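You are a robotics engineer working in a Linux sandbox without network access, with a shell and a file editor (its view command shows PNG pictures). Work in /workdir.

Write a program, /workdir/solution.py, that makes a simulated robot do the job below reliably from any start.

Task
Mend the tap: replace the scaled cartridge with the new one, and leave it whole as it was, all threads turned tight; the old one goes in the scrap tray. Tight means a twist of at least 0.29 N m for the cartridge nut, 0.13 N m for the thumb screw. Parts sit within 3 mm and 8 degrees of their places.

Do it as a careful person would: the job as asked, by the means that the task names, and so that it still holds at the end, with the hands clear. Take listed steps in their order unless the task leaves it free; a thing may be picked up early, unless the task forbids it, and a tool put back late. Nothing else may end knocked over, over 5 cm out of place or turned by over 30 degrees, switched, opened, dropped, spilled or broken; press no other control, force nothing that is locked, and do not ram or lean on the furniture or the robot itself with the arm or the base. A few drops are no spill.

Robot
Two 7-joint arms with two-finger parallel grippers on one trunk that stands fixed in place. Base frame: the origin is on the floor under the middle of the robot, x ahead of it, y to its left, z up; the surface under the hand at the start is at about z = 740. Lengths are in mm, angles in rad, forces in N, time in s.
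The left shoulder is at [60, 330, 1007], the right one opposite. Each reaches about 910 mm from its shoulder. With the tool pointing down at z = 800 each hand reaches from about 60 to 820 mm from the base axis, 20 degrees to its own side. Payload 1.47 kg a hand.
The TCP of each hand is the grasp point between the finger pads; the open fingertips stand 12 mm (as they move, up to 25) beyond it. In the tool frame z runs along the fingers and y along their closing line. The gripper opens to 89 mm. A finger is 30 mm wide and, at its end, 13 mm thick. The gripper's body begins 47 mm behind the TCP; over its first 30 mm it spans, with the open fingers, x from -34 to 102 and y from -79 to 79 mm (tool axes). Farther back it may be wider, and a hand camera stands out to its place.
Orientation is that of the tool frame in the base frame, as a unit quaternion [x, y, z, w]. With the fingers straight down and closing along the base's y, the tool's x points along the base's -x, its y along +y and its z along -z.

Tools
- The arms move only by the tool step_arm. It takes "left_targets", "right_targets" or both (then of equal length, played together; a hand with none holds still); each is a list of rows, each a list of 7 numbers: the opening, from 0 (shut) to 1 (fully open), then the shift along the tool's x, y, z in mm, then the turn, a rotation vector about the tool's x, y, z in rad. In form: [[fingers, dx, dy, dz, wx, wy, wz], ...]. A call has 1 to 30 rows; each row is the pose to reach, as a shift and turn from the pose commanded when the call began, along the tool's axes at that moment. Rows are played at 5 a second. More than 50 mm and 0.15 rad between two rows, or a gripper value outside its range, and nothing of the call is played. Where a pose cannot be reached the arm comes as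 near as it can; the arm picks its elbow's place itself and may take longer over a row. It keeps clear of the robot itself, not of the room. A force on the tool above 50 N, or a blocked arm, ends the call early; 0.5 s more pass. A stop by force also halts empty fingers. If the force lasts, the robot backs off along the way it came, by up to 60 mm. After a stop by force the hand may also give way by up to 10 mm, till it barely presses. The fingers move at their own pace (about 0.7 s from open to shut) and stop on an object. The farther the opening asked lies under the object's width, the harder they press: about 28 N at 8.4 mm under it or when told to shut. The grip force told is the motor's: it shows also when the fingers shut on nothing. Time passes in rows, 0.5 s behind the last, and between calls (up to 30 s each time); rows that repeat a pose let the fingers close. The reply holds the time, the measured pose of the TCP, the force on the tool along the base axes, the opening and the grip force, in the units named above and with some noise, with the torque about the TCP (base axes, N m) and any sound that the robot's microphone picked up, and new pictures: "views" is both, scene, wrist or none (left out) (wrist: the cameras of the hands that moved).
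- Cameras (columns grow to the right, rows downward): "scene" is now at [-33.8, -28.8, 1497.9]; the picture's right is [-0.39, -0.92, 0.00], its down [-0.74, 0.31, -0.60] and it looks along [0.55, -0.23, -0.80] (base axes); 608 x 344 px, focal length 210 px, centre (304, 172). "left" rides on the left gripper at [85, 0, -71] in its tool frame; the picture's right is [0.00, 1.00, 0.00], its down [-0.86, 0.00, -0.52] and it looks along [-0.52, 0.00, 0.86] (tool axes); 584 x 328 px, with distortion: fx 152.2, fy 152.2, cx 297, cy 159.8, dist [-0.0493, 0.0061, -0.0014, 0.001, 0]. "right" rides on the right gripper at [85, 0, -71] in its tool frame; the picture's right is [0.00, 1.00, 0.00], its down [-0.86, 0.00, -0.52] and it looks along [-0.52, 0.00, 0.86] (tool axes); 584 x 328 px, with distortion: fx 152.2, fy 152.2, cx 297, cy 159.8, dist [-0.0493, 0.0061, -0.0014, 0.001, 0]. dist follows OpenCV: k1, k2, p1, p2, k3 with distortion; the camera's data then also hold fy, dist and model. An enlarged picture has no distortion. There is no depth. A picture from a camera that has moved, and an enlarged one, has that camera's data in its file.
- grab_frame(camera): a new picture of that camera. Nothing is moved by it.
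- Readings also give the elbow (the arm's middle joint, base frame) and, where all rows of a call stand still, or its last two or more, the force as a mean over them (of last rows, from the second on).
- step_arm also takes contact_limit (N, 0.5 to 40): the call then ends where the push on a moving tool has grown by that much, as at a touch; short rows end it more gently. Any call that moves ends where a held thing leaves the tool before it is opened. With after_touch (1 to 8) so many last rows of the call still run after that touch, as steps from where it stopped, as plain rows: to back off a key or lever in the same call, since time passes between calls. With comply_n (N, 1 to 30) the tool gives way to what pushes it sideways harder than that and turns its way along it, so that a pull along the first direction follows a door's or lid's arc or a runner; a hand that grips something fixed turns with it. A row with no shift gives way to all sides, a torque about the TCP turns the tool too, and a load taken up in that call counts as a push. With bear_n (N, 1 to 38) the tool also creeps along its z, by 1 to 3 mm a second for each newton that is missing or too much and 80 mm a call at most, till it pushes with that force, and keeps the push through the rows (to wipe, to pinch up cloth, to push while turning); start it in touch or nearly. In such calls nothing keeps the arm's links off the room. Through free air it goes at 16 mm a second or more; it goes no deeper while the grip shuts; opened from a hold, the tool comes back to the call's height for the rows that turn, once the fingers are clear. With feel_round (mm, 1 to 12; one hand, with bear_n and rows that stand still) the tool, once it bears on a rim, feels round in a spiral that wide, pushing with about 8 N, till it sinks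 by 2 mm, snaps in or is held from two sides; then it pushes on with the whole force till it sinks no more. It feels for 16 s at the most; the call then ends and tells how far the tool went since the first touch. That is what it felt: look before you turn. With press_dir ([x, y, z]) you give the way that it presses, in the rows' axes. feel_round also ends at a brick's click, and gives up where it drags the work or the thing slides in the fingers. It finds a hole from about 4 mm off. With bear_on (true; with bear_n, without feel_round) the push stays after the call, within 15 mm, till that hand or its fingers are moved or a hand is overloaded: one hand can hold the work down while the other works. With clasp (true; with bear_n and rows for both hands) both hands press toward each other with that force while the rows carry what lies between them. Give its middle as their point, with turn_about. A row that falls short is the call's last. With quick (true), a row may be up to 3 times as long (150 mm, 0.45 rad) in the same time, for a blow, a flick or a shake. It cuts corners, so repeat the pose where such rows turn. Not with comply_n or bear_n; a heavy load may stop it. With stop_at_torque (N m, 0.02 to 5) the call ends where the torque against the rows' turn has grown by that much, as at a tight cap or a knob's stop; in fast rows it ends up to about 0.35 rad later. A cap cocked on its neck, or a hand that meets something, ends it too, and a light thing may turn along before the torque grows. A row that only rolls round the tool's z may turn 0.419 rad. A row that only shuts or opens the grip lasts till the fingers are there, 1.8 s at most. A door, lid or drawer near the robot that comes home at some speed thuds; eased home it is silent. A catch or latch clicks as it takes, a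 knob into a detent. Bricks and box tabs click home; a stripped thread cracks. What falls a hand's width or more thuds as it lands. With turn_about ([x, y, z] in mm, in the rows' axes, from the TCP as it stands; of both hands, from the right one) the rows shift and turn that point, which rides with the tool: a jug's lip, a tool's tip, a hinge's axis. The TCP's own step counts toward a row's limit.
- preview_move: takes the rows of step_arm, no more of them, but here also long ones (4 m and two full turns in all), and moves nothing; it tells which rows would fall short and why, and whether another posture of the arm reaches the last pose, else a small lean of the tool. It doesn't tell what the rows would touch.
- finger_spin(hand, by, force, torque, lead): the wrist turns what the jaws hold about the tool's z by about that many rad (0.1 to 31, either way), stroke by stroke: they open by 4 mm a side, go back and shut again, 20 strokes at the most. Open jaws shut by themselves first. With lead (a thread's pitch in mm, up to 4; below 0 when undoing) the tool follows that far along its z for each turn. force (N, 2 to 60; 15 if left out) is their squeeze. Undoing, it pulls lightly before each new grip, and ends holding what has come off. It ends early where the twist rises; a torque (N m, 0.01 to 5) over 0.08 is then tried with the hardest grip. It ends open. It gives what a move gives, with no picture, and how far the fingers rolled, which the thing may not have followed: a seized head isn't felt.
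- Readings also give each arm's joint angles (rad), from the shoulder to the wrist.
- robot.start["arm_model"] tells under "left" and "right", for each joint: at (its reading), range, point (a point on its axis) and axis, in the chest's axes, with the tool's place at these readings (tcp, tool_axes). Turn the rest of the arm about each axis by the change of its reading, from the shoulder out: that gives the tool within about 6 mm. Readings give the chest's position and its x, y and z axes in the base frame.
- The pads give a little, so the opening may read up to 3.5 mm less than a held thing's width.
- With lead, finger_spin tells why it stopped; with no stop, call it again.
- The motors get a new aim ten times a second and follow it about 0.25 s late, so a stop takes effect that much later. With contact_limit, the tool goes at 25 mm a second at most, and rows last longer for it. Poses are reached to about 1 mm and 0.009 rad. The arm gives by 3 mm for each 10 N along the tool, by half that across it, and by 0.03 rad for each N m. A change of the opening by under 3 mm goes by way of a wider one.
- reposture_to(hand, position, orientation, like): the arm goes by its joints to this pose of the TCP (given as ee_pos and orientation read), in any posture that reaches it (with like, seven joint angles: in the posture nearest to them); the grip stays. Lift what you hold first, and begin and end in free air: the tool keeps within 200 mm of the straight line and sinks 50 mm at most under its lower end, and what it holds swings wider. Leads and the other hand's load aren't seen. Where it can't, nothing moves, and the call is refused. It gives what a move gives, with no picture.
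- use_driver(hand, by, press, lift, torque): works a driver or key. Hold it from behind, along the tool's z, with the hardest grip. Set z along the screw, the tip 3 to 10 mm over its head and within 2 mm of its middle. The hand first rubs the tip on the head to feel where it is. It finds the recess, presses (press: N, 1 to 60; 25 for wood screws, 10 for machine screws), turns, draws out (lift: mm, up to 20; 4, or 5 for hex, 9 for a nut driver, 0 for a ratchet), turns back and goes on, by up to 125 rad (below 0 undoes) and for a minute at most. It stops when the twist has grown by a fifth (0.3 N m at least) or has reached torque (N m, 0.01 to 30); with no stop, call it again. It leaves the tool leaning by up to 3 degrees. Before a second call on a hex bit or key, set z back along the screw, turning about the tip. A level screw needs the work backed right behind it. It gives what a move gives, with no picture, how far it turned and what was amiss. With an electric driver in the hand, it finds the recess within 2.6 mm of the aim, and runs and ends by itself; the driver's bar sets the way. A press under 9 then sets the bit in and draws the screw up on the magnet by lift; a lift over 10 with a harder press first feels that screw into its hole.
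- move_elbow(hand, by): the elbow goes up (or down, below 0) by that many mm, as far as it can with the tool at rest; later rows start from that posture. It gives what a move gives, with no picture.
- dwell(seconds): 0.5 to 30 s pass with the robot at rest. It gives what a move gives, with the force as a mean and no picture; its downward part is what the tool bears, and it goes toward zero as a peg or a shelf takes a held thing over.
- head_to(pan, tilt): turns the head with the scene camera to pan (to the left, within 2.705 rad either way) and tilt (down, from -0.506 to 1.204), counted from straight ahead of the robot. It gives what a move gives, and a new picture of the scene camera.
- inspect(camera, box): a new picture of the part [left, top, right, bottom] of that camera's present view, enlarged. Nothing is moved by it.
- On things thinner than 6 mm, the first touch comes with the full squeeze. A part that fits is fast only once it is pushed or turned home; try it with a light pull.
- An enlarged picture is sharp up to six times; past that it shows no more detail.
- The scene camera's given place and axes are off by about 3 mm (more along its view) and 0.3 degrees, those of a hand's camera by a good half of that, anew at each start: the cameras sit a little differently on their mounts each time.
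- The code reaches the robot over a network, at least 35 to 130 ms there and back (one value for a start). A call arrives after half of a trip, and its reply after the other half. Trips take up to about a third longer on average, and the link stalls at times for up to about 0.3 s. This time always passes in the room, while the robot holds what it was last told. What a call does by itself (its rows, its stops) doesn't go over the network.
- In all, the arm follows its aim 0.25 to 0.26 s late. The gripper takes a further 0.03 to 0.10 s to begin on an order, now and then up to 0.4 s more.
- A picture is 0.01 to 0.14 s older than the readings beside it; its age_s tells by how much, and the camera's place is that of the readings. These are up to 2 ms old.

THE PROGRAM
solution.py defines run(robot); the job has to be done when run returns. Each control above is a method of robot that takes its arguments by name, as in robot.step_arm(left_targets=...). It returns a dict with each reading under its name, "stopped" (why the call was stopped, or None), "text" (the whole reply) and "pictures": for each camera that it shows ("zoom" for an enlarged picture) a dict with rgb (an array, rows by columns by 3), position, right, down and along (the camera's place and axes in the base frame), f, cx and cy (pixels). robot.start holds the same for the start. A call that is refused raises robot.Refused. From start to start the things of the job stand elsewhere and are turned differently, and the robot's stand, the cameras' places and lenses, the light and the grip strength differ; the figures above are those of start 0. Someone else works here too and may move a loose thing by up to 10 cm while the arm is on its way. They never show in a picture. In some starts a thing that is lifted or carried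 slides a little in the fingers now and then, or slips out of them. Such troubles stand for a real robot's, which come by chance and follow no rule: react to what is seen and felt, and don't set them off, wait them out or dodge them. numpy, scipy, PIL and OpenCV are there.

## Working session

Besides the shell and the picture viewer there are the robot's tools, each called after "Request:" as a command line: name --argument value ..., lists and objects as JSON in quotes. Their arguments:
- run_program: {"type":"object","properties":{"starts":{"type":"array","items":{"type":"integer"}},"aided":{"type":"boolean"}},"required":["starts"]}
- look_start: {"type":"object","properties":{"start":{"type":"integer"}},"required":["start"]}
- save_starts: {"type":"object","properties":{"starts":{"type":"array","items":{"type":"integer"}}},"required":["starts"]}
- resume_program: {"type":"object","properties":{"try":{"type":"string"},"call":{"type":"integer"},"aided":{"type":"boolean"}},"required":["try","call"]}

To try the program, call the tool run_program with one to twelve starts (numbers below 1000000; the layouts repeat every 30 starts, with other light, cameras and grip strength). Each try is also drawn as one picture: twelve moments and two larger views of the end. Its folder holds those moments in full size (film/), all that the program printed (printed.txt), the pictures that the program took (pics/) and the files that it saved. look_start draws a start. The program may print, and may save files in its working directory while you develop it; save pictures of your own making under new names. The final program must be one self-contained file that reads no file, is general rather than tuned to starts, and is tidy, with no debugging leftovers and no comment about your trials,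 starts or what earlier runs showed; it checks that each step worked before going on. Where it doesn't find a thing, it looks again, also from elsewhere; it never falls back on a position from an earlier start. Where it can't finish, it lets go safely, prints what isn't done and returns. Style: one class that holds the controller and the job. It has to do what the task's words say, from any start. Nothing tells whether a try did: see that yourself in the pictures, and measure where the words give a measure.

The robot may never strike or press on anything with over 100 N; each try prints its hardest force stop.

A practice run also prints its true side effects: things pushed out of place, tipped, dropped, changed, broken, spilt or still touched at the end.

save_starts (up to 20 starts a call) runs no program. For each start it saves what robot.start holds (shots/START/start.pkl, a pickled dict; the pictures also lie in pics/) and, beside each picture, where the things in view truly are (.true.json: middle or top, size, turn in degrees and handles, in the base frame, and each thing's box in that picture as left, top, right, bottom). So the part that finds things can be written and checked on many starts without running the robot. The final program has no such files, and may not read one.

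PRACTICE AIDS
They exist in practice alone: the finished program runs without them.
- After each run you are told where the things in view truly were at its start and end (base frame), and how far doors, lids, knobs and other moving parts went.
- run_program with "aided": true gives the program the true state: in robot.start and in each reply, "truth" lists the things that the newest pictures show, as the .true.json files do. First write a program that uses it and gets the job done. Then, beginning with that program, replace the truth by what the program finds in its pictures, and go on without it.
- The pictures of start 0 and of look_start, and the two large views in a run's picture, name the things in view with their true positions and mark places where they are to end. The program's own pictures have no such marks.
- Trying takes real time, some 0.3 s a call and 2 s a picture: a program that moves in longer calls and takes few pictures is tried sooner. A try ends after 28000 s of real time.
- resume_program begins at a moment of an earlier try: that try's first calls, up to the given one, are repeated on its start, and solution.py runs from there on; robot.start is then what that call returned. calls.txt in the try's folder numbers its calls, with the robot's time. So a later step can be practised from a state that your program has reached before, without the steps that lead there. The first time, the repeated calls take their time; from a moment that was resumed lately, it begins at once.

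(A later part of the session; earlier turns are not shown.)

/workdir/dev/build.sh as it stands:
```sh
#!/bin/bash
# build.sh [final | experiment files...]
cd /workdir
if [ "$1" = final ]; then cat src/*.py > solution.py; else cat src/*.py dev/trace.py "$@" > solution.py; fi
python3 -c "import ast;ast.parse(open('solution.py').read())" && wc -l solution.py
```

```bash
cd /workdir && cp -r src src_bak9 && sed -n 1,290p src/30_vision.py
```

```text
# ---------------------------------------------------------------- seeing

MAT_COLOUR = np.array([0.8, 1.0, 0.83])


def lens_of(picture):
    return SimpleNamespace(focal=float(picture["f"]), centre=np.array([picture["cx"], picture["cy"]], float),
                           dist=picture.get("dist"), size=np.array(picture["rgb"].shape[1::-1]))


def camera_axes(picture):
    return np.array([picture["right"], picture["down"], picture["along"]], float).T


def hsv_of(rgb):
    return cv2.split(cv2.cvtColor(cv2.GaussianBlur(rgb.astype(np.float32) / 255, (0, 0), 1.0), cv2.COLOR_RGB2HSV))


def balance_of(picture):
    """The gains of red, green and blue that take a camera's colour cast off the green mat."""
    hue, saturation, value = hsv_of(picture["rgb"])
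    mat = picture["rgb"][(hue > 75) & (hue < 195) & (saturation > 0.12) & (saturation < 0.65) & (value > 0.15)]
    return MAT_COLOUR / np.median(mat / mat[:, 1:2], axis=0) if len(mat) > 3000 else np.ones(3)


def make_view(picture, tool, opening, mount, balance):
    view = lens_of(picture)
    view.picture, view.tool, view.opening, view.balance, view.maps = picture, tool, opening, balance, {}
    view.tone = cv2.GaussianBlur(np.sqrt(picture["rgb"].astype(np.float32) / 255 + 0.01), (0, 0), 0.8)
    remount(view, mount)
    return view


def remount(view, mount):
    """Set the view's camera by its mount: its place on the tool, and the turn by which its given axes are off."""
    view.camera = place(view.tool, mount[:3]), turn(view.tool[1] @ mount[3:]) @ camera_axes(view.picture)


def project(view, points):
    inner = local(view.camera, points)
    flat = inner[..., :2] / np.maximum(inner[..., 2:], 1.0)
    if view.dist is not None:
        k1, k2, p1, p2 = view.dist[:4]
        x, y = np.clip(flat[..., 0], -3, 3), np.clip(flat[..., 1], -3, 3)
        square = x * x + y * y
        radial = 1 + k1 * square + k2 * square ** 2
        flat = np.stack([x * radial + 2 * p1 * x * y + p2 * (square + 2 * x * x),
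                         y * radial + 2 * p2 * x * y + p1 * (square + 2 * y * y)], -1)
    return flat * view.focal + view.centre


def pixel_size(view, point):
    return float(max(local(view.camera, point)[2], 20.0) / view.focal)


def inside(view, pixels, margin=2):
    return np.all((pixels >= margin) & (pixels < view.size - 1 - margin), axis=-1)


def lookup(image, pixels):
    grid = pixels.reshape(len(pixels), -1, 2).astype(np.float32)
    found = cv2.remap(image, grid, None, cv2.INTER_LINEAR, borderMode=cv2.BORDER_REPLICATE)
    return found.reshape(pixels.shape[:-1] + image.shape[2:])


def hidden(points, eye, drums, blocks, shrink=0.35):
    """Which points a solid hides from the eye."""
    result, points = np.zeros(len(points), bool), np.ascontiguousarray(points.T)
    rays = eye[:, None] - points
    rays[np.abs(rays) < 1e-9] = 1e-9
    a, b, c = ((one[:2] * other[:2]).sum(0) for one, other in ((rays, rays), (rays, points), (points, points)))
    for radius, low, high in drums:
        root = b * b - a * (c - (radius - shrink) ** 2)
        span = np.sqrt(np.maximum(root, 0))
        one, other = (low + shrink - points[2]) / rays[2], (high - shrink - points[2]) / rays[2]
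        first = np.maximum((-b - span) / a, np.minimum(one, other))
        last = np.minimum((-b + span) / a, np.maximum(one, other))
        result |= (root > 0) & (np.maximum(first, 0) < np.minimum(last, 1))
    if len(blocks):
        low, high = np.transpose(blocks, (1, 2, 0))[..., None]
        one, other = (low + shrink - points[:, None]) / rays[:, None], (high - shrink - points[:, None]) / rays[:, None]
        first, last = np.minimum(one, other).max(0), np.maximum(one, other).min(0)
        result |= np.any(np.maximum(first, 0) < np.minimum(last, 1), axis=0)
    return result


def unhidden(points, eye, things):
    """Which points none of the things, (shape, pose) pairs, hides from the eye."""
    seen, rays = np.ones(len(points), bool), points - eye
    for solid, pose in things:
        toward = place(pose, solid.middle) - eye
        shares = np.clip(rays @ toward / np.sum(rays * rays, axis=1), 0, 1)
        near = seen & (np.linalg.norm(rays * shares[:, None] - toward, axis=1) < solid.size)
        if near.any():
            seen[near] = ~hidden(local(pose, points[near]), local(pose, eye), solid.drums, solid.blocks)
    return seen


def in_sight(view, points, things=()):
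    """Which points are in the picture and behind neither the gripper nor any of the things."""
    eye, gripper = view.camera[0], finger_blocks(view.opening) + [((-34, -45, -200), (45, 45, -47))]
    framed = inside(view, project(view, points)) & (local(view.camera, points)[:, 2] > 10)
    behind_gripper = hidden(local(view.tool, points), local(view.tool, eye), (), gripper, -0.8)
    return framed & ~behind_gripper & unhidden(points, eye, things)


def contour(view, solid, pose, others=()):
    """The edge points of a thing that the view shows, in the thing's axes, with their normals in the picture."""
    points, tangents = [solid.points], [solid.tangents]
    eye = local(pose, view.camera[0])
    for radius, low, high in solid.drums:
        if high - low >= 5 and np.hypot(*eye[:2]) > radius:
            heights = np.arange(low + solid.spacing / 2, high, solid.spacing)
            for side in (-1, 1):
                foot = level(bearing(eye) + side * np.arccos(radius / np.hypot(*eye[:2]))) * radius
                points.append(foot + heights[:, None] * UP)
                tangents.append(np.tile(UP, (len(heights), 1)))
    points, tangents = np.concatenate(points), np.concatenate(tangents)
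    along = project(view, place(pose, points + tangents * 0.5)) - project(view, place(pose, points))
    length = np.linalg.norm(along, axis=1)
    seen = in_sight(view, place(pose, points), [(solid, pose), *others])
    seen &= length > 0.12 / pixel_size(view, pose[0])
    return points[seen], along[seen][:, ::-1] * [-1, 1] / length[seen, None]


def nearest_edges(view, pixels, normals, reach):
    """Search along each normal; gives the offset of the likeliest edge in pixels and its strength (0 to 1)."""
    steps = np.arange(-np.ceil(reach) - 1.5, np.ceil(reach) + 1.6, 0.5)
    line = pixels[:, None] + normals[:, None] * steps[:, None]
    aside = normals[:, None, ::-1] * [1.2, -1.2]
    profile = (lookup(view.tone, line) + lookup(view.tone, line + aside) + lookup(view.tone, line - aside)) / 3
    slope = np.linalg.norm(profile[:, 2:] - profile[:, :-2], axis=2)
    before, middle, after, steps = slope[:, :-2], slope[:, 1:-1], slope[:, 2:], steps[2:-2]
    strength = np.where((middle >= before) & (middle > after), middle ** 2 / (middle ** 2 + 0.025 ** 2), 0)
    best = np.argmax(strength * np.exp(-0.5 * (steps / (0.6 * reach)) ** 2), axis=1)
    chosen = np.arange(len(best)), best
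    curve = np.minimum(before[chosen] - 2 * middle[chosen] + after[chosen], -1e-6)
    return steps[best] + np.clip(0.25 * (before[chosen] - after[chosen]) / curve, -0.25, 0.25), strength[chosen]


def colour_map(view, colour):
    """How well each pixel fits a colour, from 0 to 1."""
    if colour not in view.maps:
        hue, saturation, value = hsv_of(np.minimum(view.picture["rgb"] * view.balance, 255 * view.balance.min()))

        def band(x, *corners):
            return np.interp(x, corners, [0, 1, 1, 0]).astype(np.float32)

        green = band(hue, 70, 90, 170, 185) * band(saturation, 0.07, 0.12, 0.38, 0.48) * band(value, 0.06, 0.12, 2, 3)
        pale = band(saturation, -1, 0, 0.25, 0.4) * (1 - green)
        glare = band(view.picture["rgb"][..., 1], 240, 252, 256, 257)
        wood = band(hue, 15, 25, 70, 85) * band(saturation, 0.03, 0.1, 0.6, 0.7) * band(value, 0.35, 0.5, 2, 3)
        view.maps.update(
            green=green, metal=pale, pale=pale * band(value, 0.12, 0.25, 2, 3),
            blue=band(hue, 200, 212, 240, 255) * band(saturation, 0.32, 0.52, 2, 3),
            brass=band(hue, 12, 24, 65, 85) * band(saturation, 0.15, 0.27, 2, 3),
            wood=np.maximum(wood, glare * pale),
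            red=band((hue + 180) % 360, 160, 170, 190, 198) * band(saturation, 0.45, 0.6, 2, 3),
            dark=band(value, -1, 0, 0.2, 0.34) * (1 - 0.7 * green))
    return view.maps[colour]


def edge_maps(view, spread):
    """For eight directions of the normal: how clear an edge lies within spread pixels."""
    if spread not in view.maps:
        tone = cv2.GaussianBlur(view.tone, (0, 0), 0.3 + 0.25 * spread)
        dx, dy = cv2.Sobel(tone, -1, 1, 0, scale=0.125), cv2.Sobel(tone, -1, 0, 1, scale=0.125)
        xx, xy, yy = (dx * dx).sum(2), (dx * dy).sum(2), (dy * dy).sum(2)
        clear = (xx + yy) / (xx + yy + (0.022 / (1 + 0.15 * spread)) ** 2)
        disc = cv2.getStructuringElement(cv2.MORPH_ELLIPSE, (spread // 2 * 2 + 1,) * 2)
        maps = []
        for a in np.arange(8) * PI / 8:
            share = (xx * np.cos(a) ** 2 + xy * np.sin(2 * a) + yy * np.sin(a) ** 2) / (xx + yy + 1e-9)
            maps.append(cv2.dilate((clear * share ** 4).astype(np.float32), disc))
        view.maps[spread] = np.array(maps) - 0.5 * np.mean(maps, 0)
    return view.maps[spread]


def telling_skin(view, solid, pose, others):
    """Which points of a thing's surface show their own colour; bright metal may mirror the mat instead."""
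    points, normals = place(pose, solid.skin), solid.normals @ pose[1].T
    rays = points - view.camera[0]
    mirrored = rays - 2 * normals * np.sum(rays * normals, axis=1, keepdims=True)
    telling = (solid.colours != "metal") | (mirrored[:, 2] > 0.1 * np.linalg.norm(rays, axis=1))
    return np.flatnonzero(telling & in_sight(view, points, [(solid, pose), *others]))


def likeness(view, solid, pose, shifts, spread, others=(), most=160):
    """How well the picture shows the thing at each shift of the pose: (by its edges, by its colours)."""
    def sum_at(images, layers, points):
        inner = local(view.camera, points).T.astype(np.float32)[:, None] + inner_shifts[:, :, None]
        scale = np.float32(view.focal) / np.maximum(inner[2], 1)
        x, y = (np.floor(inner[i] * scale + np.float32(view.centre[i] + 0.5)).astype(np.int32) for i in (0, 1))
        width, height = view.size
        seen = (x > 1) & (x < width - 2) & (y > 1) & (y < height - 2)
        return (images.take(((layers * height + y) * width + x) * seen) * seen).sum(1)

    inner_shifts = (shifts @ view.camera[1]).T.astype(np.float32)
    points, normals = contour(view, solid, pose, others)
    some = slice(None, None, len(points) // most + 1)
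    directions = np.rint(np.arctan2(normals[some, 1], normals[some, 0]) / (PI / 8)).astype(int) % 8
    by_edges = sum_at(edge_maps(view, spread), directions, place(pose, points[some])) / max(len(directions), 12)
    seen = telling_skin(view, solid, pose, others)
    seen = seen[::len(seen) // (most // 2) + 1]
    if len(seen) < 4:
        return by_edges, np.full(len(shifts), 0.5)
    by_colours = sum(sum_at(colour_map(view, colour), 0, place(pose, solid.skin[seen[solid.colours[seen] == colour]]))
                     for colour in set(solid.colours[seen])) / max(len(seen), 12)
    if len(solid.surround):
        around = place(pose, solid.surround)
        around = around[unhidden(around, view.camera[0], [(solid, pose), *others])]
        by_colours *= np.minimum(1.3 * sum_at(colour_map(view, "green"), 0, around) / max(len(around), 12), 1) ** 2
    return by_edges, by_colours


def colour_share(view, solid, pose, others):
    """How much of a thing shows in its colours."""
    return likeness(view, solid, pose, np.zeros((1, 3)), 1, others)[1][0]


def sweep(views, solid, poses, shifts, others=(), count=3):
    """The likeliest few of the poses, each tried at all shifts."""
    step = np.sort(np.linalg.norm(shifts - shifts[0], axis=1))[1] if len(shifts) > 1 else 1.0
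    spreads = [int(np.clip(step / pixel_size(view, poses[0][0]), 1, 9)) for view in views]
    ranked = []
    for pose in poses:
        by_edges, by_colours = np.sum([likeness(view, solid, pose, shifts, spread, others)
                                       for view, spread in zip(views, spreads)], axis=0)
        score = by_edges + 0.35 * by_colours
        for _ in range(count):
            best = np.argmax(score)
            ranked.append((score[best], (pose[0] + shifts[best], pose[1])))
            score[np.linalg.norm(shifts - shifts[best], axis=1) < 3.1 * step] = -1
    return [pose for _, pose in sorted(ranked, key=lambda entry: -entry[0])[:count]]


def level_grid(xs, ys, z=0.0):
    return np.stack(np.meshgrid(xs, ys, [z]), -1)[:, :, 0].astype(float)


def level_shifts(reach, step):
    line = np.arange(-(reach // step), reach // step + 1) * step
    shifts = level_grid(line, line).reshape(-1, 3)
    return shifts[np.linalg.norm(shifts, axis=1) <= reach + 1e-6]


def space_shifts(reach, step):
    shifts = (np.arange(-reach, reach + 1, step)[:, None, None] * UP + level_shifts(reach, step)).reshape(-1, 3)
    return shifts[np.linalg.norm(shifts, axis=1) <= reach + step / 2]


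def edge_equations(view, solid, pose, reach, others=()):
    """For each edge point: where it is, how its pixel follows a shift of it, how far off it is, and its weight."""
    points, normals = contour(view, solid, pose, others)
    if not len(points):
        return np.zeros((0, 3)), np.zeros((0, 3)), np.zeros(0), np.zeros(0)
    points = place(pose, points)
    pixels = project(view, points)
    reach = max(reach / pixel_size(view, pose[0]), 1.5)
    offsets, strength = nearest_edges(view, pixels, normals, reach)
    slopes = np.stack([np.sum((project(view, points + step) - pixels) * normals, 1) for step in np.eye(3) / 10], 1) * 10
    return points, slopes, offsets, strength / (1 + (offsets / (0.35 * reach)) ** 2) ** 2


def refine(views, solid, pose, freedom, others=(), axes=np.eye(3), reaches=(3, 2, 2, 1.2, 1.2, 0.8, 0.8)):
    """Draw a pose onto the edges. freedom: how far it may well shift along, and turn about, each of the axes.

    Gives the pose and a score from 0 to 1: the share of its edges that is there, less what its colours lack.
    """
    pivot, gone = solid.points.mean(0), np.zeros(6)
    stiffness = np.diag(1 / np.maximum(np.array(freedom, float), 1e-4) ** 2)
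    for reach in reaches:
        centre = place(pose, pivot)
        normal, pull = stiffness.copy(), -stiffness @ gone
        for view in views:
            points, slopes, offsets, weights = edge_equations(view, solid, pose, reach, others)
            rows = np.hstack([slopes @ axes, np.cross(points - centre, slopes) @ axes])
            normal += 0.25 * (rows.T * weights) @ rows
            pull += 0.25 * (rows.T * weights) @ offsets
        step = np.linalg.solve(normal, pull)
        gone += step
        turned = turn(axes @ step[3:]) @ pose[1]
        pose = centre + axes @ step[:3] - turned @ pivot, turned
    scores = []
    for view in views:
        weights = edge_equations(view, solid, pose, max(1.6, 3 * pixel_size(view, pose[0])), others)[3]
        by_colours = colour_share(view, solid, pose, others)
        expected = max(len(weights), 0.6 * len(contour(view, solid, pose)[0]), 40)
        scores.append(solid.dullness * weights.sum() / expected * min(1.0, 0.4 + 0.8 * by_colours))
    return pose, float(np.mean(scores))
```

```bash
cd /workdir && dev/build.sh final && (python3 -m pyflakes solution.py 2>&1 | head; grep -n -i "start [0-9]\|trial\|debug\|earlier run\|todo\|open(\|truth" solution.py | head); python3 - <<'E'
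import ast,re
src=open('/workdir/solution.py').read(); t=ast.parse(src)
names=[n.name for n in ast.walk(t) if isinstance(n,ast.FunctionDef)]+[x.id for n in t.body if isinstance(n,ast.Assign) for tg in n.targets for x in ast.walk(tg) if isinstance(x,ast.Name)]
print([n for n in set(names) if len(re.findall(r'\b'+n+r'\b',src))<2])
print([n.name for n in ast.walk(t) if isinstance(n,ast.ClassDef)])
E
```

```text
1922 solution.py
python3.13: No module named pyflakes
['__init__']
['TapMender']
```

```bash
cd /workdir; wc -l solution.py; grep -n -i "trace\|drop3\|debug" solution.py | head; python -c "import ast;ast.parse(open('solution.py').read());print('ok')"
```

```text
1922 solution.py
ok
```

Request:
run_program --starts '[2024,2025,2026,2027,2028,2029,2030,2031,2032,2033,2034,2035]'

```text
start 2024: the program ran to its end; ended at 738 s after 369 calls; force stops 0; side effects: none; picture: runs/042_start2024/film.png
truly, at the start (base frame, mm): new cartridge middle [667.0, 309.0, 773.0], turned -143.0 degrees; tap lever middle [563.0, 0.0, 873.0], turned -90.0 degrees; cover dome middle [597.0, 0.0, 846.0], turned -90.0 degrees; thumb screw middle [597.0, 0.0, 881.0], turned -90.0 degrees; scrap top [611.0, -199.0, 744.0], turned -91.0 degrees; mixer tap middle [562.0, 0.0, 790.0], turned -90.0 degrees; tap kit board middle [572.0, 250.0, 754.0], turned -77.0 degrees
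truly, at the end (base frame, mm): new cartridge middle [596.0, 0.0, 848.0], turned -90.0 degrees; tap lever middle [563.0, 0.0, 873.0], turned -90.0 degrees; cover dome middle [597.0, 0.0, 846.0], turned -90.0 degrees; thumb screw middle [597.0, 0.0, 881.0], turned 106.0 degrees; scaled cartridge middle [611.0, -199.0, 777.0], turned -92.0 degrees; scrap top [611.0, -199.0, 744.0], turned -91.0 degrees; clip pack middle [512.0, 590.0, 749.0], turned -86.0 degrees; brown site box right front ear middle [423.0, 762.0, 741.0], turned to -0.0 degrees (shut 90.0, open 0.0); brown site box right inner wall middle [504.0, 699.0, 741.0], turned to 0.0 degrees (shut 90.0, open 0.0)
truly, parts that move: brown site box right front ear turns from 90 (shut) to 0 (open) degrees: -0 at the start, -0 to -0 on the way, -0 at the end; brown site box right inner wall turns from 90 (shut) to 0 (open) degrees: 0 at the start, 0 to 0 on the way, 0 at the end; brown site box right wall top turns from 90 (shut) to 0 (open) degrees: 0 at the start, 0 to 0 on the way, 0 at the end; brown site box right back ear turns from 90 (shut) to 0 (open) degrees: 0 at the start, 0 to 0 on the way, 0 at the end; brown site box right lid wing turns from 90 (shut) to 0 (open) degrees: 0 at the start, 0 to 0 on the way, 0 at the end; brown site box right outer wall turns from 90 (shut) to 0 (open) degrees: 0 at the start, 0 to 0 on the way, 0 at the end; brown site box back wall turns from 90 (shut) to 0 (open) degrees: -0 at the start, -0 to -0 on the way, -0 at the end; brown site box lid turns from 90 (shut) to 0 (open) degrees: -0 at the start, -0 to -0 on the way, -0 at the end
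The tap is mended.

start 2025: the program ran to its end; ended at 734 s after 394 calls; force stops 0; side effects: none; picture: runs/042_start2025/film.png
truly, at the start (base frame, mm): new cartridge middle [426.0, 197.0, 787.0], turned -9.0 degrees; tap lever middle [463.0, 50.0, 873.0], turned -90.0 degrees; cover dome middle [497.0, 50.0, 846.0], turned -90.0 degrees; thumb screw middle [497.0, 50.0, 881.0], turned -90.0 degrees; scrap top [523.0, -215.0, 744.0], turned -84.0 degrees; scrap tray middle [523.0, -215.0, 755.0], turned -84.0 degrees; mixer tap middle [462.0, 50.0, 790.0], turned -90.0 degrees; tap kit board middle [454.0, 305.0, 754.0], turned -82.0 degrees
truly, at the end (base frame, mm): new cartridge middle [496.0, 50.0, 848.0], turned -90.0 degrees; tap lever middle [463.0, 50.0, 873.0], turned -90.0 degrees; cover dome middle [497.0, 50.0, 846.0], turned -90.0 degrees; thumb screw middle [497.0, 50.0, 881.0], turned 169.0 degrees; scaled cartridge middle [524.0, -214.0, 777.0], turned -93.0 degrees; scrap top [523.0, -215.0, 744.0], turned -84.0 degrees; clip pack middle [412.0, 640.0, 749.0], turned -86.0 degrees; brown site box right inner wall middle [404.0, 749.0, 741.0], turned to 0.0 degrees (shut 90.0, open 0.0); olive pack middle [522.0, 640.0, 749.0], turned -86.0 degrees; brown site box right wall top middle [404.0, 778.0, 741.0], turned to 0.0 degrees (shut 90.0, open 0.0); brown site box right front ear middle [322.0, 812.0, 741.0], turned to -0.0 degrees (shut 90.0, open 0.0)
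truly, parts that move: brown site box right inner wall turns from 90 (shut) to 0 (open) degrees: 0 at the start, 0 to 0 on the way, 0 at the end; brown site box right wall top turns from 90 (shut) to 0 (open) degrees: 0 at the start, 0 to 0 on the way, 0 at the end; brown site box right front ear turns from 90 (shut) to 0 (open) degrees: -0 at the start, -0 to -0 on the way, -0 at the end
The tap is mended.

start 2026: the program ran to its end; ended at 715 s after 383 calls; force stops 0; side effects: none; picture: runs/042_start2026/film.png
truly, at the start (base frame, mm): new cartridge middle [555.0, 231.0, 787.0], turned -88.0 degrees; tap lever middle [513.0, -50.0, 873.0], turned -90.0 degrees; cover dome middle [547.0, -50.0, 846.0], turned -90.0 degrees; thumb screw middle [547.0, -50.0, 881.0], turned -90.0 degrees; scrap top [556.0, -319.0, 744.0], turned -111.0 degrees; scrap tray middle [556.0, -319.0, 755.0], turned -111.0 degrees; mixer tap middle [512.0, -50.0, 790.0], turned -90.0 degrees; tap kit board middle [556.0, 207.0, 754.0], turned -91.0 degrees
truly, at the end (base frame, mm): new cartridge middle [546.0, -49.0, 848.0], turned -93.0 degrees; tap lever middle [513.0, -49.0, 873.0], turned -91.0 degrees; cover dome middle [547.0, -50.0, 846.0], turned -90.0 degrees; thumb screw middle [547.0, -50.0, 881.0], turned 96.0 degrees; scaled cartridge middle [559.0, -319.0, 777.0], turned -84.0 degrees; scrap top [556.0, -319.0, 744.0], turned -111.0 degrees; clip pack middle [462.0, 540.0, 749.0], turned -86.0 degrees; brown site box right front ear middle [372.0, 712.0, 741.0], turned to -0.0 degrees (shut 90.0, open 0.0); brown site box right inner wall middle [454.0, 649.0, 741.0], turned to 0.0 degrees (shut 90.0, open 0.0); brown site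 box right wall top middle [454.0, 678.0, 741.0], turned to 0.0 degrees (shut 90.0, open 0.0); brown site box right outer wall middle [454.0, 707.0, 741.0], turned to 0.0 degrees (shut 90.0, open 0.0); olive pack middle [572.0, 540.0, 749.0], turned -86.0 degrees
truly, parts that move: brown site box right front ear turns from 90 (shut) to 0 (open) degrees: -0 at the start, -0 to -0 on the way, -0 at the end; brown site box right inner wall turns from 90 (shut) to 0 (open) degrees: 0 at the start, 0 to 0 on the way, 0 at the end; brown site box right wall top turns from 90 (shut) to 0 (open) degrees: 0 at the start, 0 to 0 on the way, 0 at the end; brown site box right outer wall turns from 90 (shut) to 0 (open) degrees: 0 at the start, 0 to 0 on the way, 0 at the end
Trying to take off the cartridge nut: the cartridge nut slipped out of the fingers.
The tap is mended.

start 2027: the program ran to its end; ended at 705 s after 384 calls; force stops 0; side effects: none; picture: runs/042_start2027/film.png
truly, at the start (base frame, mm): new cartridge middle [432.0, 132.0, 756.0], turned 12.0 degrees; tap lever middle [513.0, 50.0, 873.0], turned -90.0 degrees; cover dome middle [547.0, 50.0, 846.0], turned -90.0 degrees; thumb screw middle [547.0, 50.0, 881.0], turned -90.0 degrees; scrap top [559.0, -152.0, 744.0], turned -75.0 degrees; mixer tap middle [512.0, 50.0, 790.0], turned -90.0 degrees; scrap tray middle [559.0, -152.0, 755.0], turned -75.0 degrees; tap kit board middle [472.0, 298.0, 754.0], turned -81.0 degrees
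truly, at the end (base frame, mm): new cartridge middle [546.0, 51.0, 848.0], turned -91.0 degrees; tap lever middle [513.0, 49.0, 873.0], turned -87.0 degrees; cover dome middle [547.0, 50.0, 846.0], turned -90.0 degrees; thumb screw middle [547.0, 50.0, 881.0], turned 104.0 degrees; scaled cartridge middle [559.0, -151.0, 777.0], turned -82.0 degrees; scrap top [559.0, -152.0, 744.0], turned -75.0 degrees; clip pack middle [462.0, 640.0, 749.0], turned -86.0 degrees; brown site box right inner wall middle [454.0, 749.0, 741.0], turned to 0.0 degrees (shut 90.0, open 0.0)
truly, parts that move: brown site box right inner wall turns from 90 (shut) to 0 (open) degrees: 0 at the start, 0 to 0 on the way, 0 at the end
The tap is mended.

start 2028: the program ran to its end; ended at 674 s after 361 calls; force stops 0; side effects: none; picture: runs/042_start2028/film.png
truly, at the start (base frame, mm): new cartridge middle [449.0, 230.0, 787.0], turned 49.0 degrees; tap lever middle [413.0, -50.0, 873.0], turned -90.0 degrees; cover dome middle [447.0, -50.0, 846.0], turned -90.0 degrees; thumb screw middle [447.0, -50.0, 881.0], turned -90.0 degrees; scrap top [496.0, -255.0, 744.0], turned -63.0 degrees; tap kit board middle [401.0, 239.0, 754.0], turned -101.0 degrees; mixer tap middle [412.0, -50.0, 790.0], turned -90.0 degrees; tap leaflet middle [632.0, 56.0, 873.0], turned -87.0 degrees
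truly, at the end (base frame, mm): new cartridge middle [446.0, -50.0, 848.0], turned -89.0 degrees; tap lever middle [413.0, -50.0, 873.0], turned -89.0 degrees; cover dome middle [447.0, -50.0, 846.0], turned -90.0 degrees; thumb screw middle [447.0, -50.0, 881.0], turned 131.0 degrees; scaled cartridge middle [500.0, -265.0, 777.0], turned -98.0 degrees; scrap top [496.0, -255.0, 744.0], turned -63.0 degrees; clip pack middle [362.0, 540.0, 749.0], turned -86.0 degrees; brown site box right inner wall middle [354.0, 649.0, 741.0], turned to 0.0 degrees (shut 90.0, open 0.0); brown site box right wall top middle [354.0, 678.0, 741.0], turned to 0.0 degrees (shut 90.0, open 0.0); olive pack middle [472.0, 540.0, 749.0], turned -86.0 degrees; brown site box right front ear middle [272.0, 712.0, 741.0], turned to -0.0 degrees (shut 90.0, open 0.0); brown site box right outer wall middle [354.0, 707.0, 741.0], turned to 0.0 degrees (shut 90.0, open 0.0); brown site box right back ear middle [435.0, 712.0, 741.0], turned to 0.0 degrees (shut 90.0, open 0.0)
truly, parts that move: brown site box right inner wall turns from 90 (shut) to 0 (open) degrees: 0 at the start, 0 to 0 on the way, 0 at the end; brown site box right wall top turns from 90 (shut) to 0 (open) degrees: 0 at the start, 0 to 0 on the way, 0 at the end; brown site box right front ear turns from 90 (shut) to 0 (open) degrees: -0 at the start, -0 to -0 on the way, -0 at the end; brown site box right outer wall turns from 90 (shut) to 0 (open) degrees: 0 at the start, 0 to 0 on the way, 0 at the end; brown site box right back ear turns from 90 (shut) to 0 (open) degrees: 0 at the start, 0 to 0 on the way, 0 at the end
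The tap is mended.

start 2029: the program ran to its end; ended at 659 s after 361 calls; force stops 0; side effects: none; picture: runs/042_start2029/film.png
truly, at the start (base frame, mm): new cartridge middle [626.0, 467.0, 773.0], turned 70.0 degrees; tap lever middle [513.0, 100.0, 873.0], turned -90.0 degrees; cover dome middle [547.0, 100.0, 846.0], turned -90.0 degrees; thumb screw middle [547.0, 100.0, 881.0], turned -90.0 degrees; scrap top [578.0, -108.0, 744.0], turned -96.0 degrees; tap kit board middle [434.0, 330.0, 754.0], turned -89.0 degrees; scrap tray middle [578.0, -108.0, 755.0], turned -96.0 degrees; mixer tap middle [512.0, 100.0, 790.0], turned -90.0 degrees
truly, at the end (base frame, mm): new cartridge middle [546.0, 100.0, 848.0], turned -91.0 degrees; tap lever middle [513.0, 100.0, 873.0], turned -91.0 degrees; cover dome middle [547.0, 100.0, 846.0], turned -90.0 degrees; thumb screw middle [547.0, 100.0, 881.0], turned 150.0 degrees; scaled cartridge middle [578.0, -116.0, 777.0], turned -84.0 degrees; scrap top [578.0, -108.0, 744.0], turned -96.0 degrees; clip pack middle [462.0, 690.0, 749.0], turned -86.0 degrees; tap kit board middle [434.0, 330.0, 754.0], turned -89.0 degrees; beaded copper tee middle [393.0, -834.0, 769.0], turned -90.0 degrees
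truly, parts that move: brown site box right inner wall turns from 90 (shut) to 0 (open) degrees: 0 at the start, 0 to 0 on the way, 0 at the end; brown site box right wall top turns from 90 (shut) to 0 (open) degrees: 0 at the start, 0 to 0 on the way, 0 at the end; brown site box right back ear turns from 90 (shut) to 0 (open) degrees: 0 at the start, 0 to 0 on the way, 0 at the end; brown site box right lid wing turns from 90 (shut) to 0 (open) degrees: 0 at the start, 0 to 0 on the way, 0 at the end; brown site box right outer wall turns from 90 (shut) to 0 (open) degrees: 0 at the start, 0 to 0 on the way, 0 at the end
The tap is mended.

start 2030: the program ran to its end; ended at 733 s after 388 calls; force stops 0; side effects: none; picture: runs/042_start2030/film.png
truly, at the start (base frame, mm): new cartridge middle [415.0, 33.0, 764.0], turned 0.0 degrees; tap lever middle [413.0, -50.0, 873.0], turned -90.0 degrees; cover dome middle [447.0, -50.0, 846.0], turned -90.0 degrees; thumb screw middle [447.0, -50.0, 881.0], turned -90.0 degrees; scrap top [464.0, -306.0, 744.0], turned -107.0 degrees; scrap tray middle [464.0, -306.0, 755.0], turned -107.0 degrees; mixer tap middle [412.0, -50.0, 790.0], turned -90.0 degrees; tap kit board middle [325.0, 183.0, 754.0], turned -87.0 degrees; tap leaflet middle [656.0, -90.0, 873.0], turned -93.0 degrees
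truly, at the end (base frame, mm): new cartridge middle [446.0, -50.0, 848.0], turned -88.0 degrees; tap lever middle [413.0, -50.0, 873.0], turned -90.0 degrees; cover dome middle [447.0, -50.0, 846.0], turned -90.0 degrees; thumb screw middle [447.0, -50.0, 881.0], turned 83.0 degrees; scaled cartridge middle [463.0, -306.0, 777.0], turned -82.0 degrees; scrap top [464.0, -306.0, 744.0], turned -107.0 degrees; clip pack middle [362.0, 540.0, 749.0], turned -86.0 degrees; brown site box right inner wall middle [354.0, 649.0, 741.0], turned to 0.0 degrees (shut 90.0, open 0.0); brown site box right wall top middle [354.0, 678.0, 741.0], turned to 0.0 degrees (shut 90.0, open 0.0); olive pack middle [472.0, 540.0, 749.0], turned -86.0 degrees; brown site box right front ear middle [272.0, 712.0, 741.0], turned to -0.0 degrees (shut 90.0, open 0.0); brown site box right outer wall middle [354.0, 707.0, 741.0], turned to 0.0 degrees (shut 90.0, open 0.0); brown site box right back ear middle [435.0, 712.0, 741.0], turned to 0.0 degrees (shut 90.0, open 0.0)
truly, parts that move: brown site box right inner wall turns from 90 (shut) to 0 (open) degrees: 0 at the start, 0 to 0 on the way, 0 at the end; brown site box right wall top turns from 90 (shut) to 0 (open) degrees: 0 at the start, 0 to 0 on the way, 0 at the end; brown site box right front ear turns from 90 (shut) to 0 (open) degrees: -0 at the start, -0 to -0 on the way, -0 at the end; brown site box right outer wall turns from 90 (shut) to 0 (open) degrees: 0 at the start, 0 to 0 on the way, 0 at the end; brown site box right back ear turns from 90 (shut) to 0 (open) degrees: 0 at the start, 0 to 0 on the way, 0 at the end
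The tap is mended.

start 2031: the program ran to its end; ended at 691 s after 361 calls; force stops 0; side effects: none; picture: runs/042_start2031/film.png
truly, at the start (base frame, mm): new cartridge middle [464.0, 352.0, 773.0], turned -15.0 degrees; tap lever middle [463.0, 0.0, 873.0], turned -90.0 degrees; cover dome middle [497.0, 0.0, 846.0], turned -90.0 degrees; thumb screw middle [497.0, 0.0, 881.0], turned -90.0 degrees; scrap top [513.0, -173.0, 744.0], turned -113.0 degrees; tap kit board middle [387.0, 226.0, 754.0], turned -91.0 degrees; mixer tap middle [462.0, 0.0, 790.0], turned -90.0 degrees; scrap tray middle [513.0, -173.0, 755.0], turned -113.0 degrees
truly, at the end (base frame, mm): new cartridge middle [495.0, 0.0, 848.0], turned -89.0 degrees; tap lever middle [463.0, -1.0, 873.0], turned -88.0 degrees; cover dome middle [497.0, 0.0, 846.0], turned -90.0 degrees; thumb screw middle [497.0, 0.0, 881.0], turned 92.0 degrees; scaled cartridge middle [514.0, -174.0, 777.0], turned -88.0 degrees; scrap top [513.0, -173.0, 744.0], turned -113.0 degrees; clip pack middle [412.0, 590.0, 749.0], turned -86.0 degrees; brown site box right inner wall middle [404.0, 699.0, 741.0], turned to 0.0 degrees (shut 90.0, open 0.0); brown site box right wall top middle [404.0, 728.0, 741.0], turned to 0.0 degrees (shut 90.0, open 0.0); olive pack middle [522.0, 590.0, 749.0], turned -86.0 degrees; brown site box right front ear middle [322.0, 762.0, 741.0], turned to -0.0 degrees (shut 90.0, open 0.0); brown site box right outer wall middle [404.0, 757.0, 741.0], turned to 0.0 degrees (shut 90.0, open 0.0)
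truly, parts that move: brown site box right inner wall turns from 90 (shut) to 0 (open) degrees: 0 at the start, 0 to 0 on the way, 0 at the end; brown site box right wall top turns from 90 (shut) to 0 (open) degrees: 0 at the start, 0 to 0 on the way, 0 at the end; brown site box right front ear turns from 90 (shut) to 0 (open) degrees: -0 at the start, -0 to -0 on the way, -0 at the end; brown site box right outer wall turns from 90 (shut) to 0 (open) degrees: 0 at the start, 0 to 0 on the way, 0 at the end; brown site box right back ear turns from 90 (shut) to 0 (open) degrees: 0 at the start, 0 to 0 on the way, 0 at the end; brown site box right lid wing turns from 90 (shut) to 0 (open) degrees: 0 at the start, 0 to 0 on the way, 0 at the end
The tap is mended.

start 2032: the program ran to its end; ended at 657 s after 358 calls; force stops 0; side effects: none; picture: runs/042_start2032/film.png
truly, at the start (base frame, mm): new cartridge middle [466.0, 87.0, 787.0], turned 119.0 degrees; tap lever middle [513.0, -100.0, 873.0], turned -90.0 degrees; cover dome middle [547.0, -100.0, 846.0], turned -90.0 degrees; thumb screw middle [547.0, -100.0, 881.0], turned -90.0 degrees; scrap top [607.0, -336.0, 744.0], turned -102.0 degrees; tap kit board middle [514.0, 183.0, 754.0], turned -109.0 degrees; mixer tap middle [512.0, -100.0, 790.0], turned -90.0 degrees
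truly, at the end (base frame, mm): new cartridge middle [546.0, -100.0, 848.0], turned -88.0 degrees; tap lever middle [513.0, -99.0, 873.0], turned -92.0 degrees; cover dome middle [547.0, -100.0, 846.0], turned -90.0 degrees; thumb screw middle [547.0, -100.0, 881.0], turned 105.0 degrees; scaled cartridge middle [612.0, -337.0, 777.0], turned -86.0 degrees; scrap top [607.0, -336.0, 744.0], turned -102.0 degrees; brown site box right front ear middle [372.0, 662.0, 741.0], turned to -0.0 degrees (shut 90.0, open 0.0); clip pack middle [462.0, 490.0, 749.0], turned -86.0 degrees; brown site box right inner wall middle [454.0, 599.0, 741.0], turned to 0.0 degrees (shut 90.0, open 0.0); brown site box right wall top middle [454.0, 628.0, 741.0], turned to 0.0 degrees (shut 90.0, open 0.0); brown site box right outer wall middle [454.0, 657.0, 741.0], turned to 0.0 degrees (shut 90.0, open 0.0); brown site box front wall middle [371.0, 780.0, 741.0], turned to 0.0 degrees (shut 90.0, open 0.0); brown site box right back ear middle [535.0, 662.0, 741.0], turned to 0.0 degrees (shut 90.0, open 0.0); olive pack middle [572.0, 490.0, 749.0], turned -86.0 degrees
truly, parts that move: brown site box right front ear turns from 90 (shut) to 0 (open) degrees: -0 at the start, -0 to -0 on the way, -0 at the end; brown site box right inner wall turns from 90 (shut) to 0 (open) degrees: 0 at the start, 0 to 0 on the way, 0 at the end; brown site box right wall top turns from 90 (shut) to 0 (open) degrees: 0 at the start, 0 to 0 on the way, 0 at the end; brown site box right outer wall turns from 90 (shut) to 0 (open) degrees: 0 at the start, 0 to 0 on the way, 0 at the end; brown site box front wall turns from 90 (shut) to 0 (open) degrees: 0 at the start, 0 to 0 on the way, 0 at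 the end; brown site box right back ear turns from 90 (shut) to 0 (open) degrees: 0 at the start, 0 to 0 on the way, 0 at the end
The tap is mended.

start 2033: the program ran to its end; ended at 665 s after 370 calls; force stops 0; side effects: none; picture: runs/042_start2033/film.png
truly, at the start (base frame, mm): new cartridge middle [436.0, 253.0, 773.0], turned -140.0 degrees; tap lever middle [513.0, -100.0, 873.0], turned -90.0 degrees; cover dome middle [547.0, -100.0, 846.0], turned -90.0 degrees; thumb screw middle [547.0, -100.0, 881.0], turned -90.0 degrees; scrap top [567.0, -293.0, 744.0], turned -84.0 degrees; tap kit board middle [442.0, 120.0, 754.0], turned -99.0 degrees; mixer tap middle [512.0, -100.0, 790.0], turned -90.0 degrees
truly, at the end (base frame, mm): new cartridge middle [546.0, -100.0, 848.0], turned -91.0 degrees; tap lever middle [513.0, -99.0, 873.0], turned -91.0 degrees; cover dome middle [547.0, -100.0, 846.0], turned -90.0 degrees; thumb screw middle [547.0, -100.0, 881.0], turned 117.0 degrees; scaled cartridge middle [567.0, -294.0, 777.0], turned -83.0 degrees; scrap top [567.0, -293.0, 744.0], turned -84.0 degrees; brown site box right front ear middle [373.0, 662.0, 741.0], turned to -0.0 degrees (shut 90.0, open 0.0); clip pack middle [462.0, 490.0, 749.0], turned -86.0 degrees; brown site box right inner wall middle [454.0, 599.0, 741.0], turned to 0.0 degrees (shut 90.0, open 0.0); brown site box right wall top middle [454.0, 628.0, 741.0], turned to 0.0 degrees (shut 90.0, open 0.0); brown site box right outer wall middle [454.0, 657.0, 741.0], turned to 0.0 degrees (shut 90.0, open 0.0); brown site box front wall middle [371.0, 780.0, 741.0], turned to 0.0 degrees (shut 90.0, open 0.0); brown site box right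 back ear middle [535.0, 662.0, 741.0], turned to 0.0 degrees (shut 90.0, open 0.0); olive pack middle [572.0, 490.0, 749.0], turned -86.0 degrees
truly, parts that move: brown site box right front ear turns from 90 (shut) to 0 (open) degrees: -0 at the start, -0 to -0 on the way, -0 at the end; brown site box right inner wall turns from 90 (shut) to 0 (open) degrees: 0 at the start, 0 to 0 on the way, 0 at the end; brown site box right wall top turns from 90 (shut) to 0 (open) degrees: 0 at the start, 0 to 0 on the way, 0 at the end; brown site box right outer wall turns from 90 (shut) to 0 (open) degrees: 0 at the start, 0 to 0 on the way, 0 at the end; brown site box front wall turns from 90 (shut) to 0 (open) degrees: 0 at the start, 0 to 0 on the way, 0 at the end; brown site box right back ear turns from 90 (shut) to 0 (open) degrees: 0 at the start, 0 to 0 on the way, 0 at the end
The tap is mended.

start 2034: the program ran to its end; ended at 732 s after 398 calls; force stops 0; side effects: none; picture: runs/042_start2034/film.png
truly, at the start (base frame, mm): new cartridge middle [547.0, 148.0, 757.0], turned 12.0 degrees; tap lever middle [463.0, 50.0, 873.0], turned -90.0 degrees; cover dome middle [497.0, 50.0, 846.0], turned -90.0 degrees; thumb screw middle [497.0, 50.0, 881.0], turned -90.0 degrees; scrap top [531.0, -145.0, 744.0], turned -58.0 degrees; scrap tray middle [531.0, -145.0, 755.0], turned -58.0 degrees; mixer tap middle [462.0, 50.0, 790.0], turned -90.0 degrees; tap kit board middle [474.0, 298.0, 754.0], turned -76.0 degrees
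truly, at the end (base frame, mm): new cartridge middle [495.0, 51.0, 848.0], turned -91.0 degrees; tap lever middle [462.0, 51.0, 873.0], turned -91.0 degrees; cover dome middle [497.0, 51.0, 846.0], turned -90.0 degrees; thumb screw middle [497.0, 51.0, 881.0], turned 152.0 degrees; scaled cartridge middle [531.0, -147.0, 777.0], turned -87.0 degrees; scrap top [531.0, -145.0, 744.0], turned -58.0 degrees; clip pack middle [412.0, 640.0, 749.0], turned -86.0 degrees; brown site box right inner wall middle [404.0, 749.0, 741.0], turned to 0.0 degrees (shut 90.0, open 0.0); olive pack middle [522.0, 640.0, 749.0], turned -86.0 degrees; brown site box right wall top middle [404.0, 778.0, 741.0], turned to 0.0 degrees (shut 90.0, open 0.0); brown site box right front ear middle [322.0, 812.0, 741.0], turned to -0.0 degrees (shut 90.0, open 0.0)
truly, parts that move: brown site box right inner wall turns from 90 (shut) to 0 (open) degrees: 0 at the start, 0 to 0 on the way, 0 at the end; brown site box right wall top turns from 90 (shut) to 0 (open) degrees: 0 at the start, 0 to 0 on the way, 0 at the end; brown site box right front ear turns from 90 (shut) to 0 (open) degrees: -0 at the start, -0 to -0 on the way, -0 at the end
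The tap is mended.

start 2035: the program ran to its end; ended at 932 s after 465 calls; force stops 0; side effects: none; picture: runs/042_start2035/film.png
truly, at the start (base frame, mm): new cartridge middle [404.0, 153.0, 787.0], turned -43.0 degrees; tap lever middle [413.0, -50.0, 873.0], turned -90.0 degrees; cover dome middle [447.0, -50.0, 846.0], turned -90.0 degrees; thumb screw middle [447.0, -50.0, 881.0], turned -90.0 degrees; scrap top [459.0, -266.0, 744.0], turned -78.0 degrees; scrap tray middle [459.0, -266.0, 755.0], turned -78.0 degrees; mixer tap middle [412.0, -50.0, 790.0], turned -90.0 degrees; tap kit board middle [392.0, 202.0, 754.0], turned -95.0 degrees; tap leaflet middle [659.0, -68.0, 873.0], turned -86.0 degrees
truly, at the end (base frame, mm): new cartridge middle [446.0, -50.0, 848.0], turned -91.0 degrees; tap lever middle [413.0, -49.0, 873.0], turned -91.0 degrees; cover dome middle [447.0, -50.0, 846.0], turned -90.0 degrees; thumb screw middle [447.0, -50.0, 881.0], turned 136.0 degrees; scaled cartridge middle [460.0, -266.0, 777.0], turned -98.0 degrees; scrap top [459.0, -266.0, 744.0], turned -78.0 degrees; clip pack middle [362.0, 540.0, 749.0], turned -86.0 degrees; brown site box right inner wall middle [354.0, 649.0, 741.0], turned to 0.0 degrees (shut 90.0, open 0.0); brown site box right wall top middle [354.0, 678.0, 741.0], turned to 0.0 degrees (shut 90.0, open 0.0); olive pack middle [472.0, 540.0, 749.0], turned -86.0 degrees; brown site box right front ear middle [272.0, 712.0, 741.0], turned to -0.0 degrees (shut 90.0, open 0.0); brown site box right outer wall middle [354.0, 707.0, 741.0], turned to 0.0 degrees (shut 90.0, open 0.0); brown site box right back ear middle [435.0, 712.0, 741.0], turned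 to 0.0 degrees (shut 90.0, open 0.0)
truly, parts that move: brown site box right inner wall turns from 90 (shut) to 0 (open) degrees: 0 at the start, 0 to 0 on the way, 0 at the end; brown site box right wall top turns from 90 (shut) to 0 (open) degrees: 0 at the start, 0 to 0 on the way, 0 at the end; brown site box right front ear turns from 90 (shut) to 0 (open) degrees: -0 at the start, -0 to -0 on the way, -0 at the end; brown site box right outer wall turns from 90 (shut) to 0 (open) degrees: 0 at the start, 0 to 0 on the way, 0 at the end; brown site box right back ear turns from 90 (shut) to 0 (open) degrees: 0 at the start, 0 to 0 on the way, 0 at the end; brown site box right lid wing turns from 90 (shut) to 0 (open) degrees: 0 at the start, 0 to 0 on the way, 0 at the end; brown site box back wall turns from 90 (shut) to 0 (open) degrees: -0 at the start, -0 to -0 on the way, -0 at the end; brown site box lid turns from 90 (shut) to 0 (open) degrees: -0 at the start, -0 to -0 on the way, -0 at the end
Trying to fit the cartridge nut: the cartridge nut slipped out of the fingers.
The tap is mended.
```

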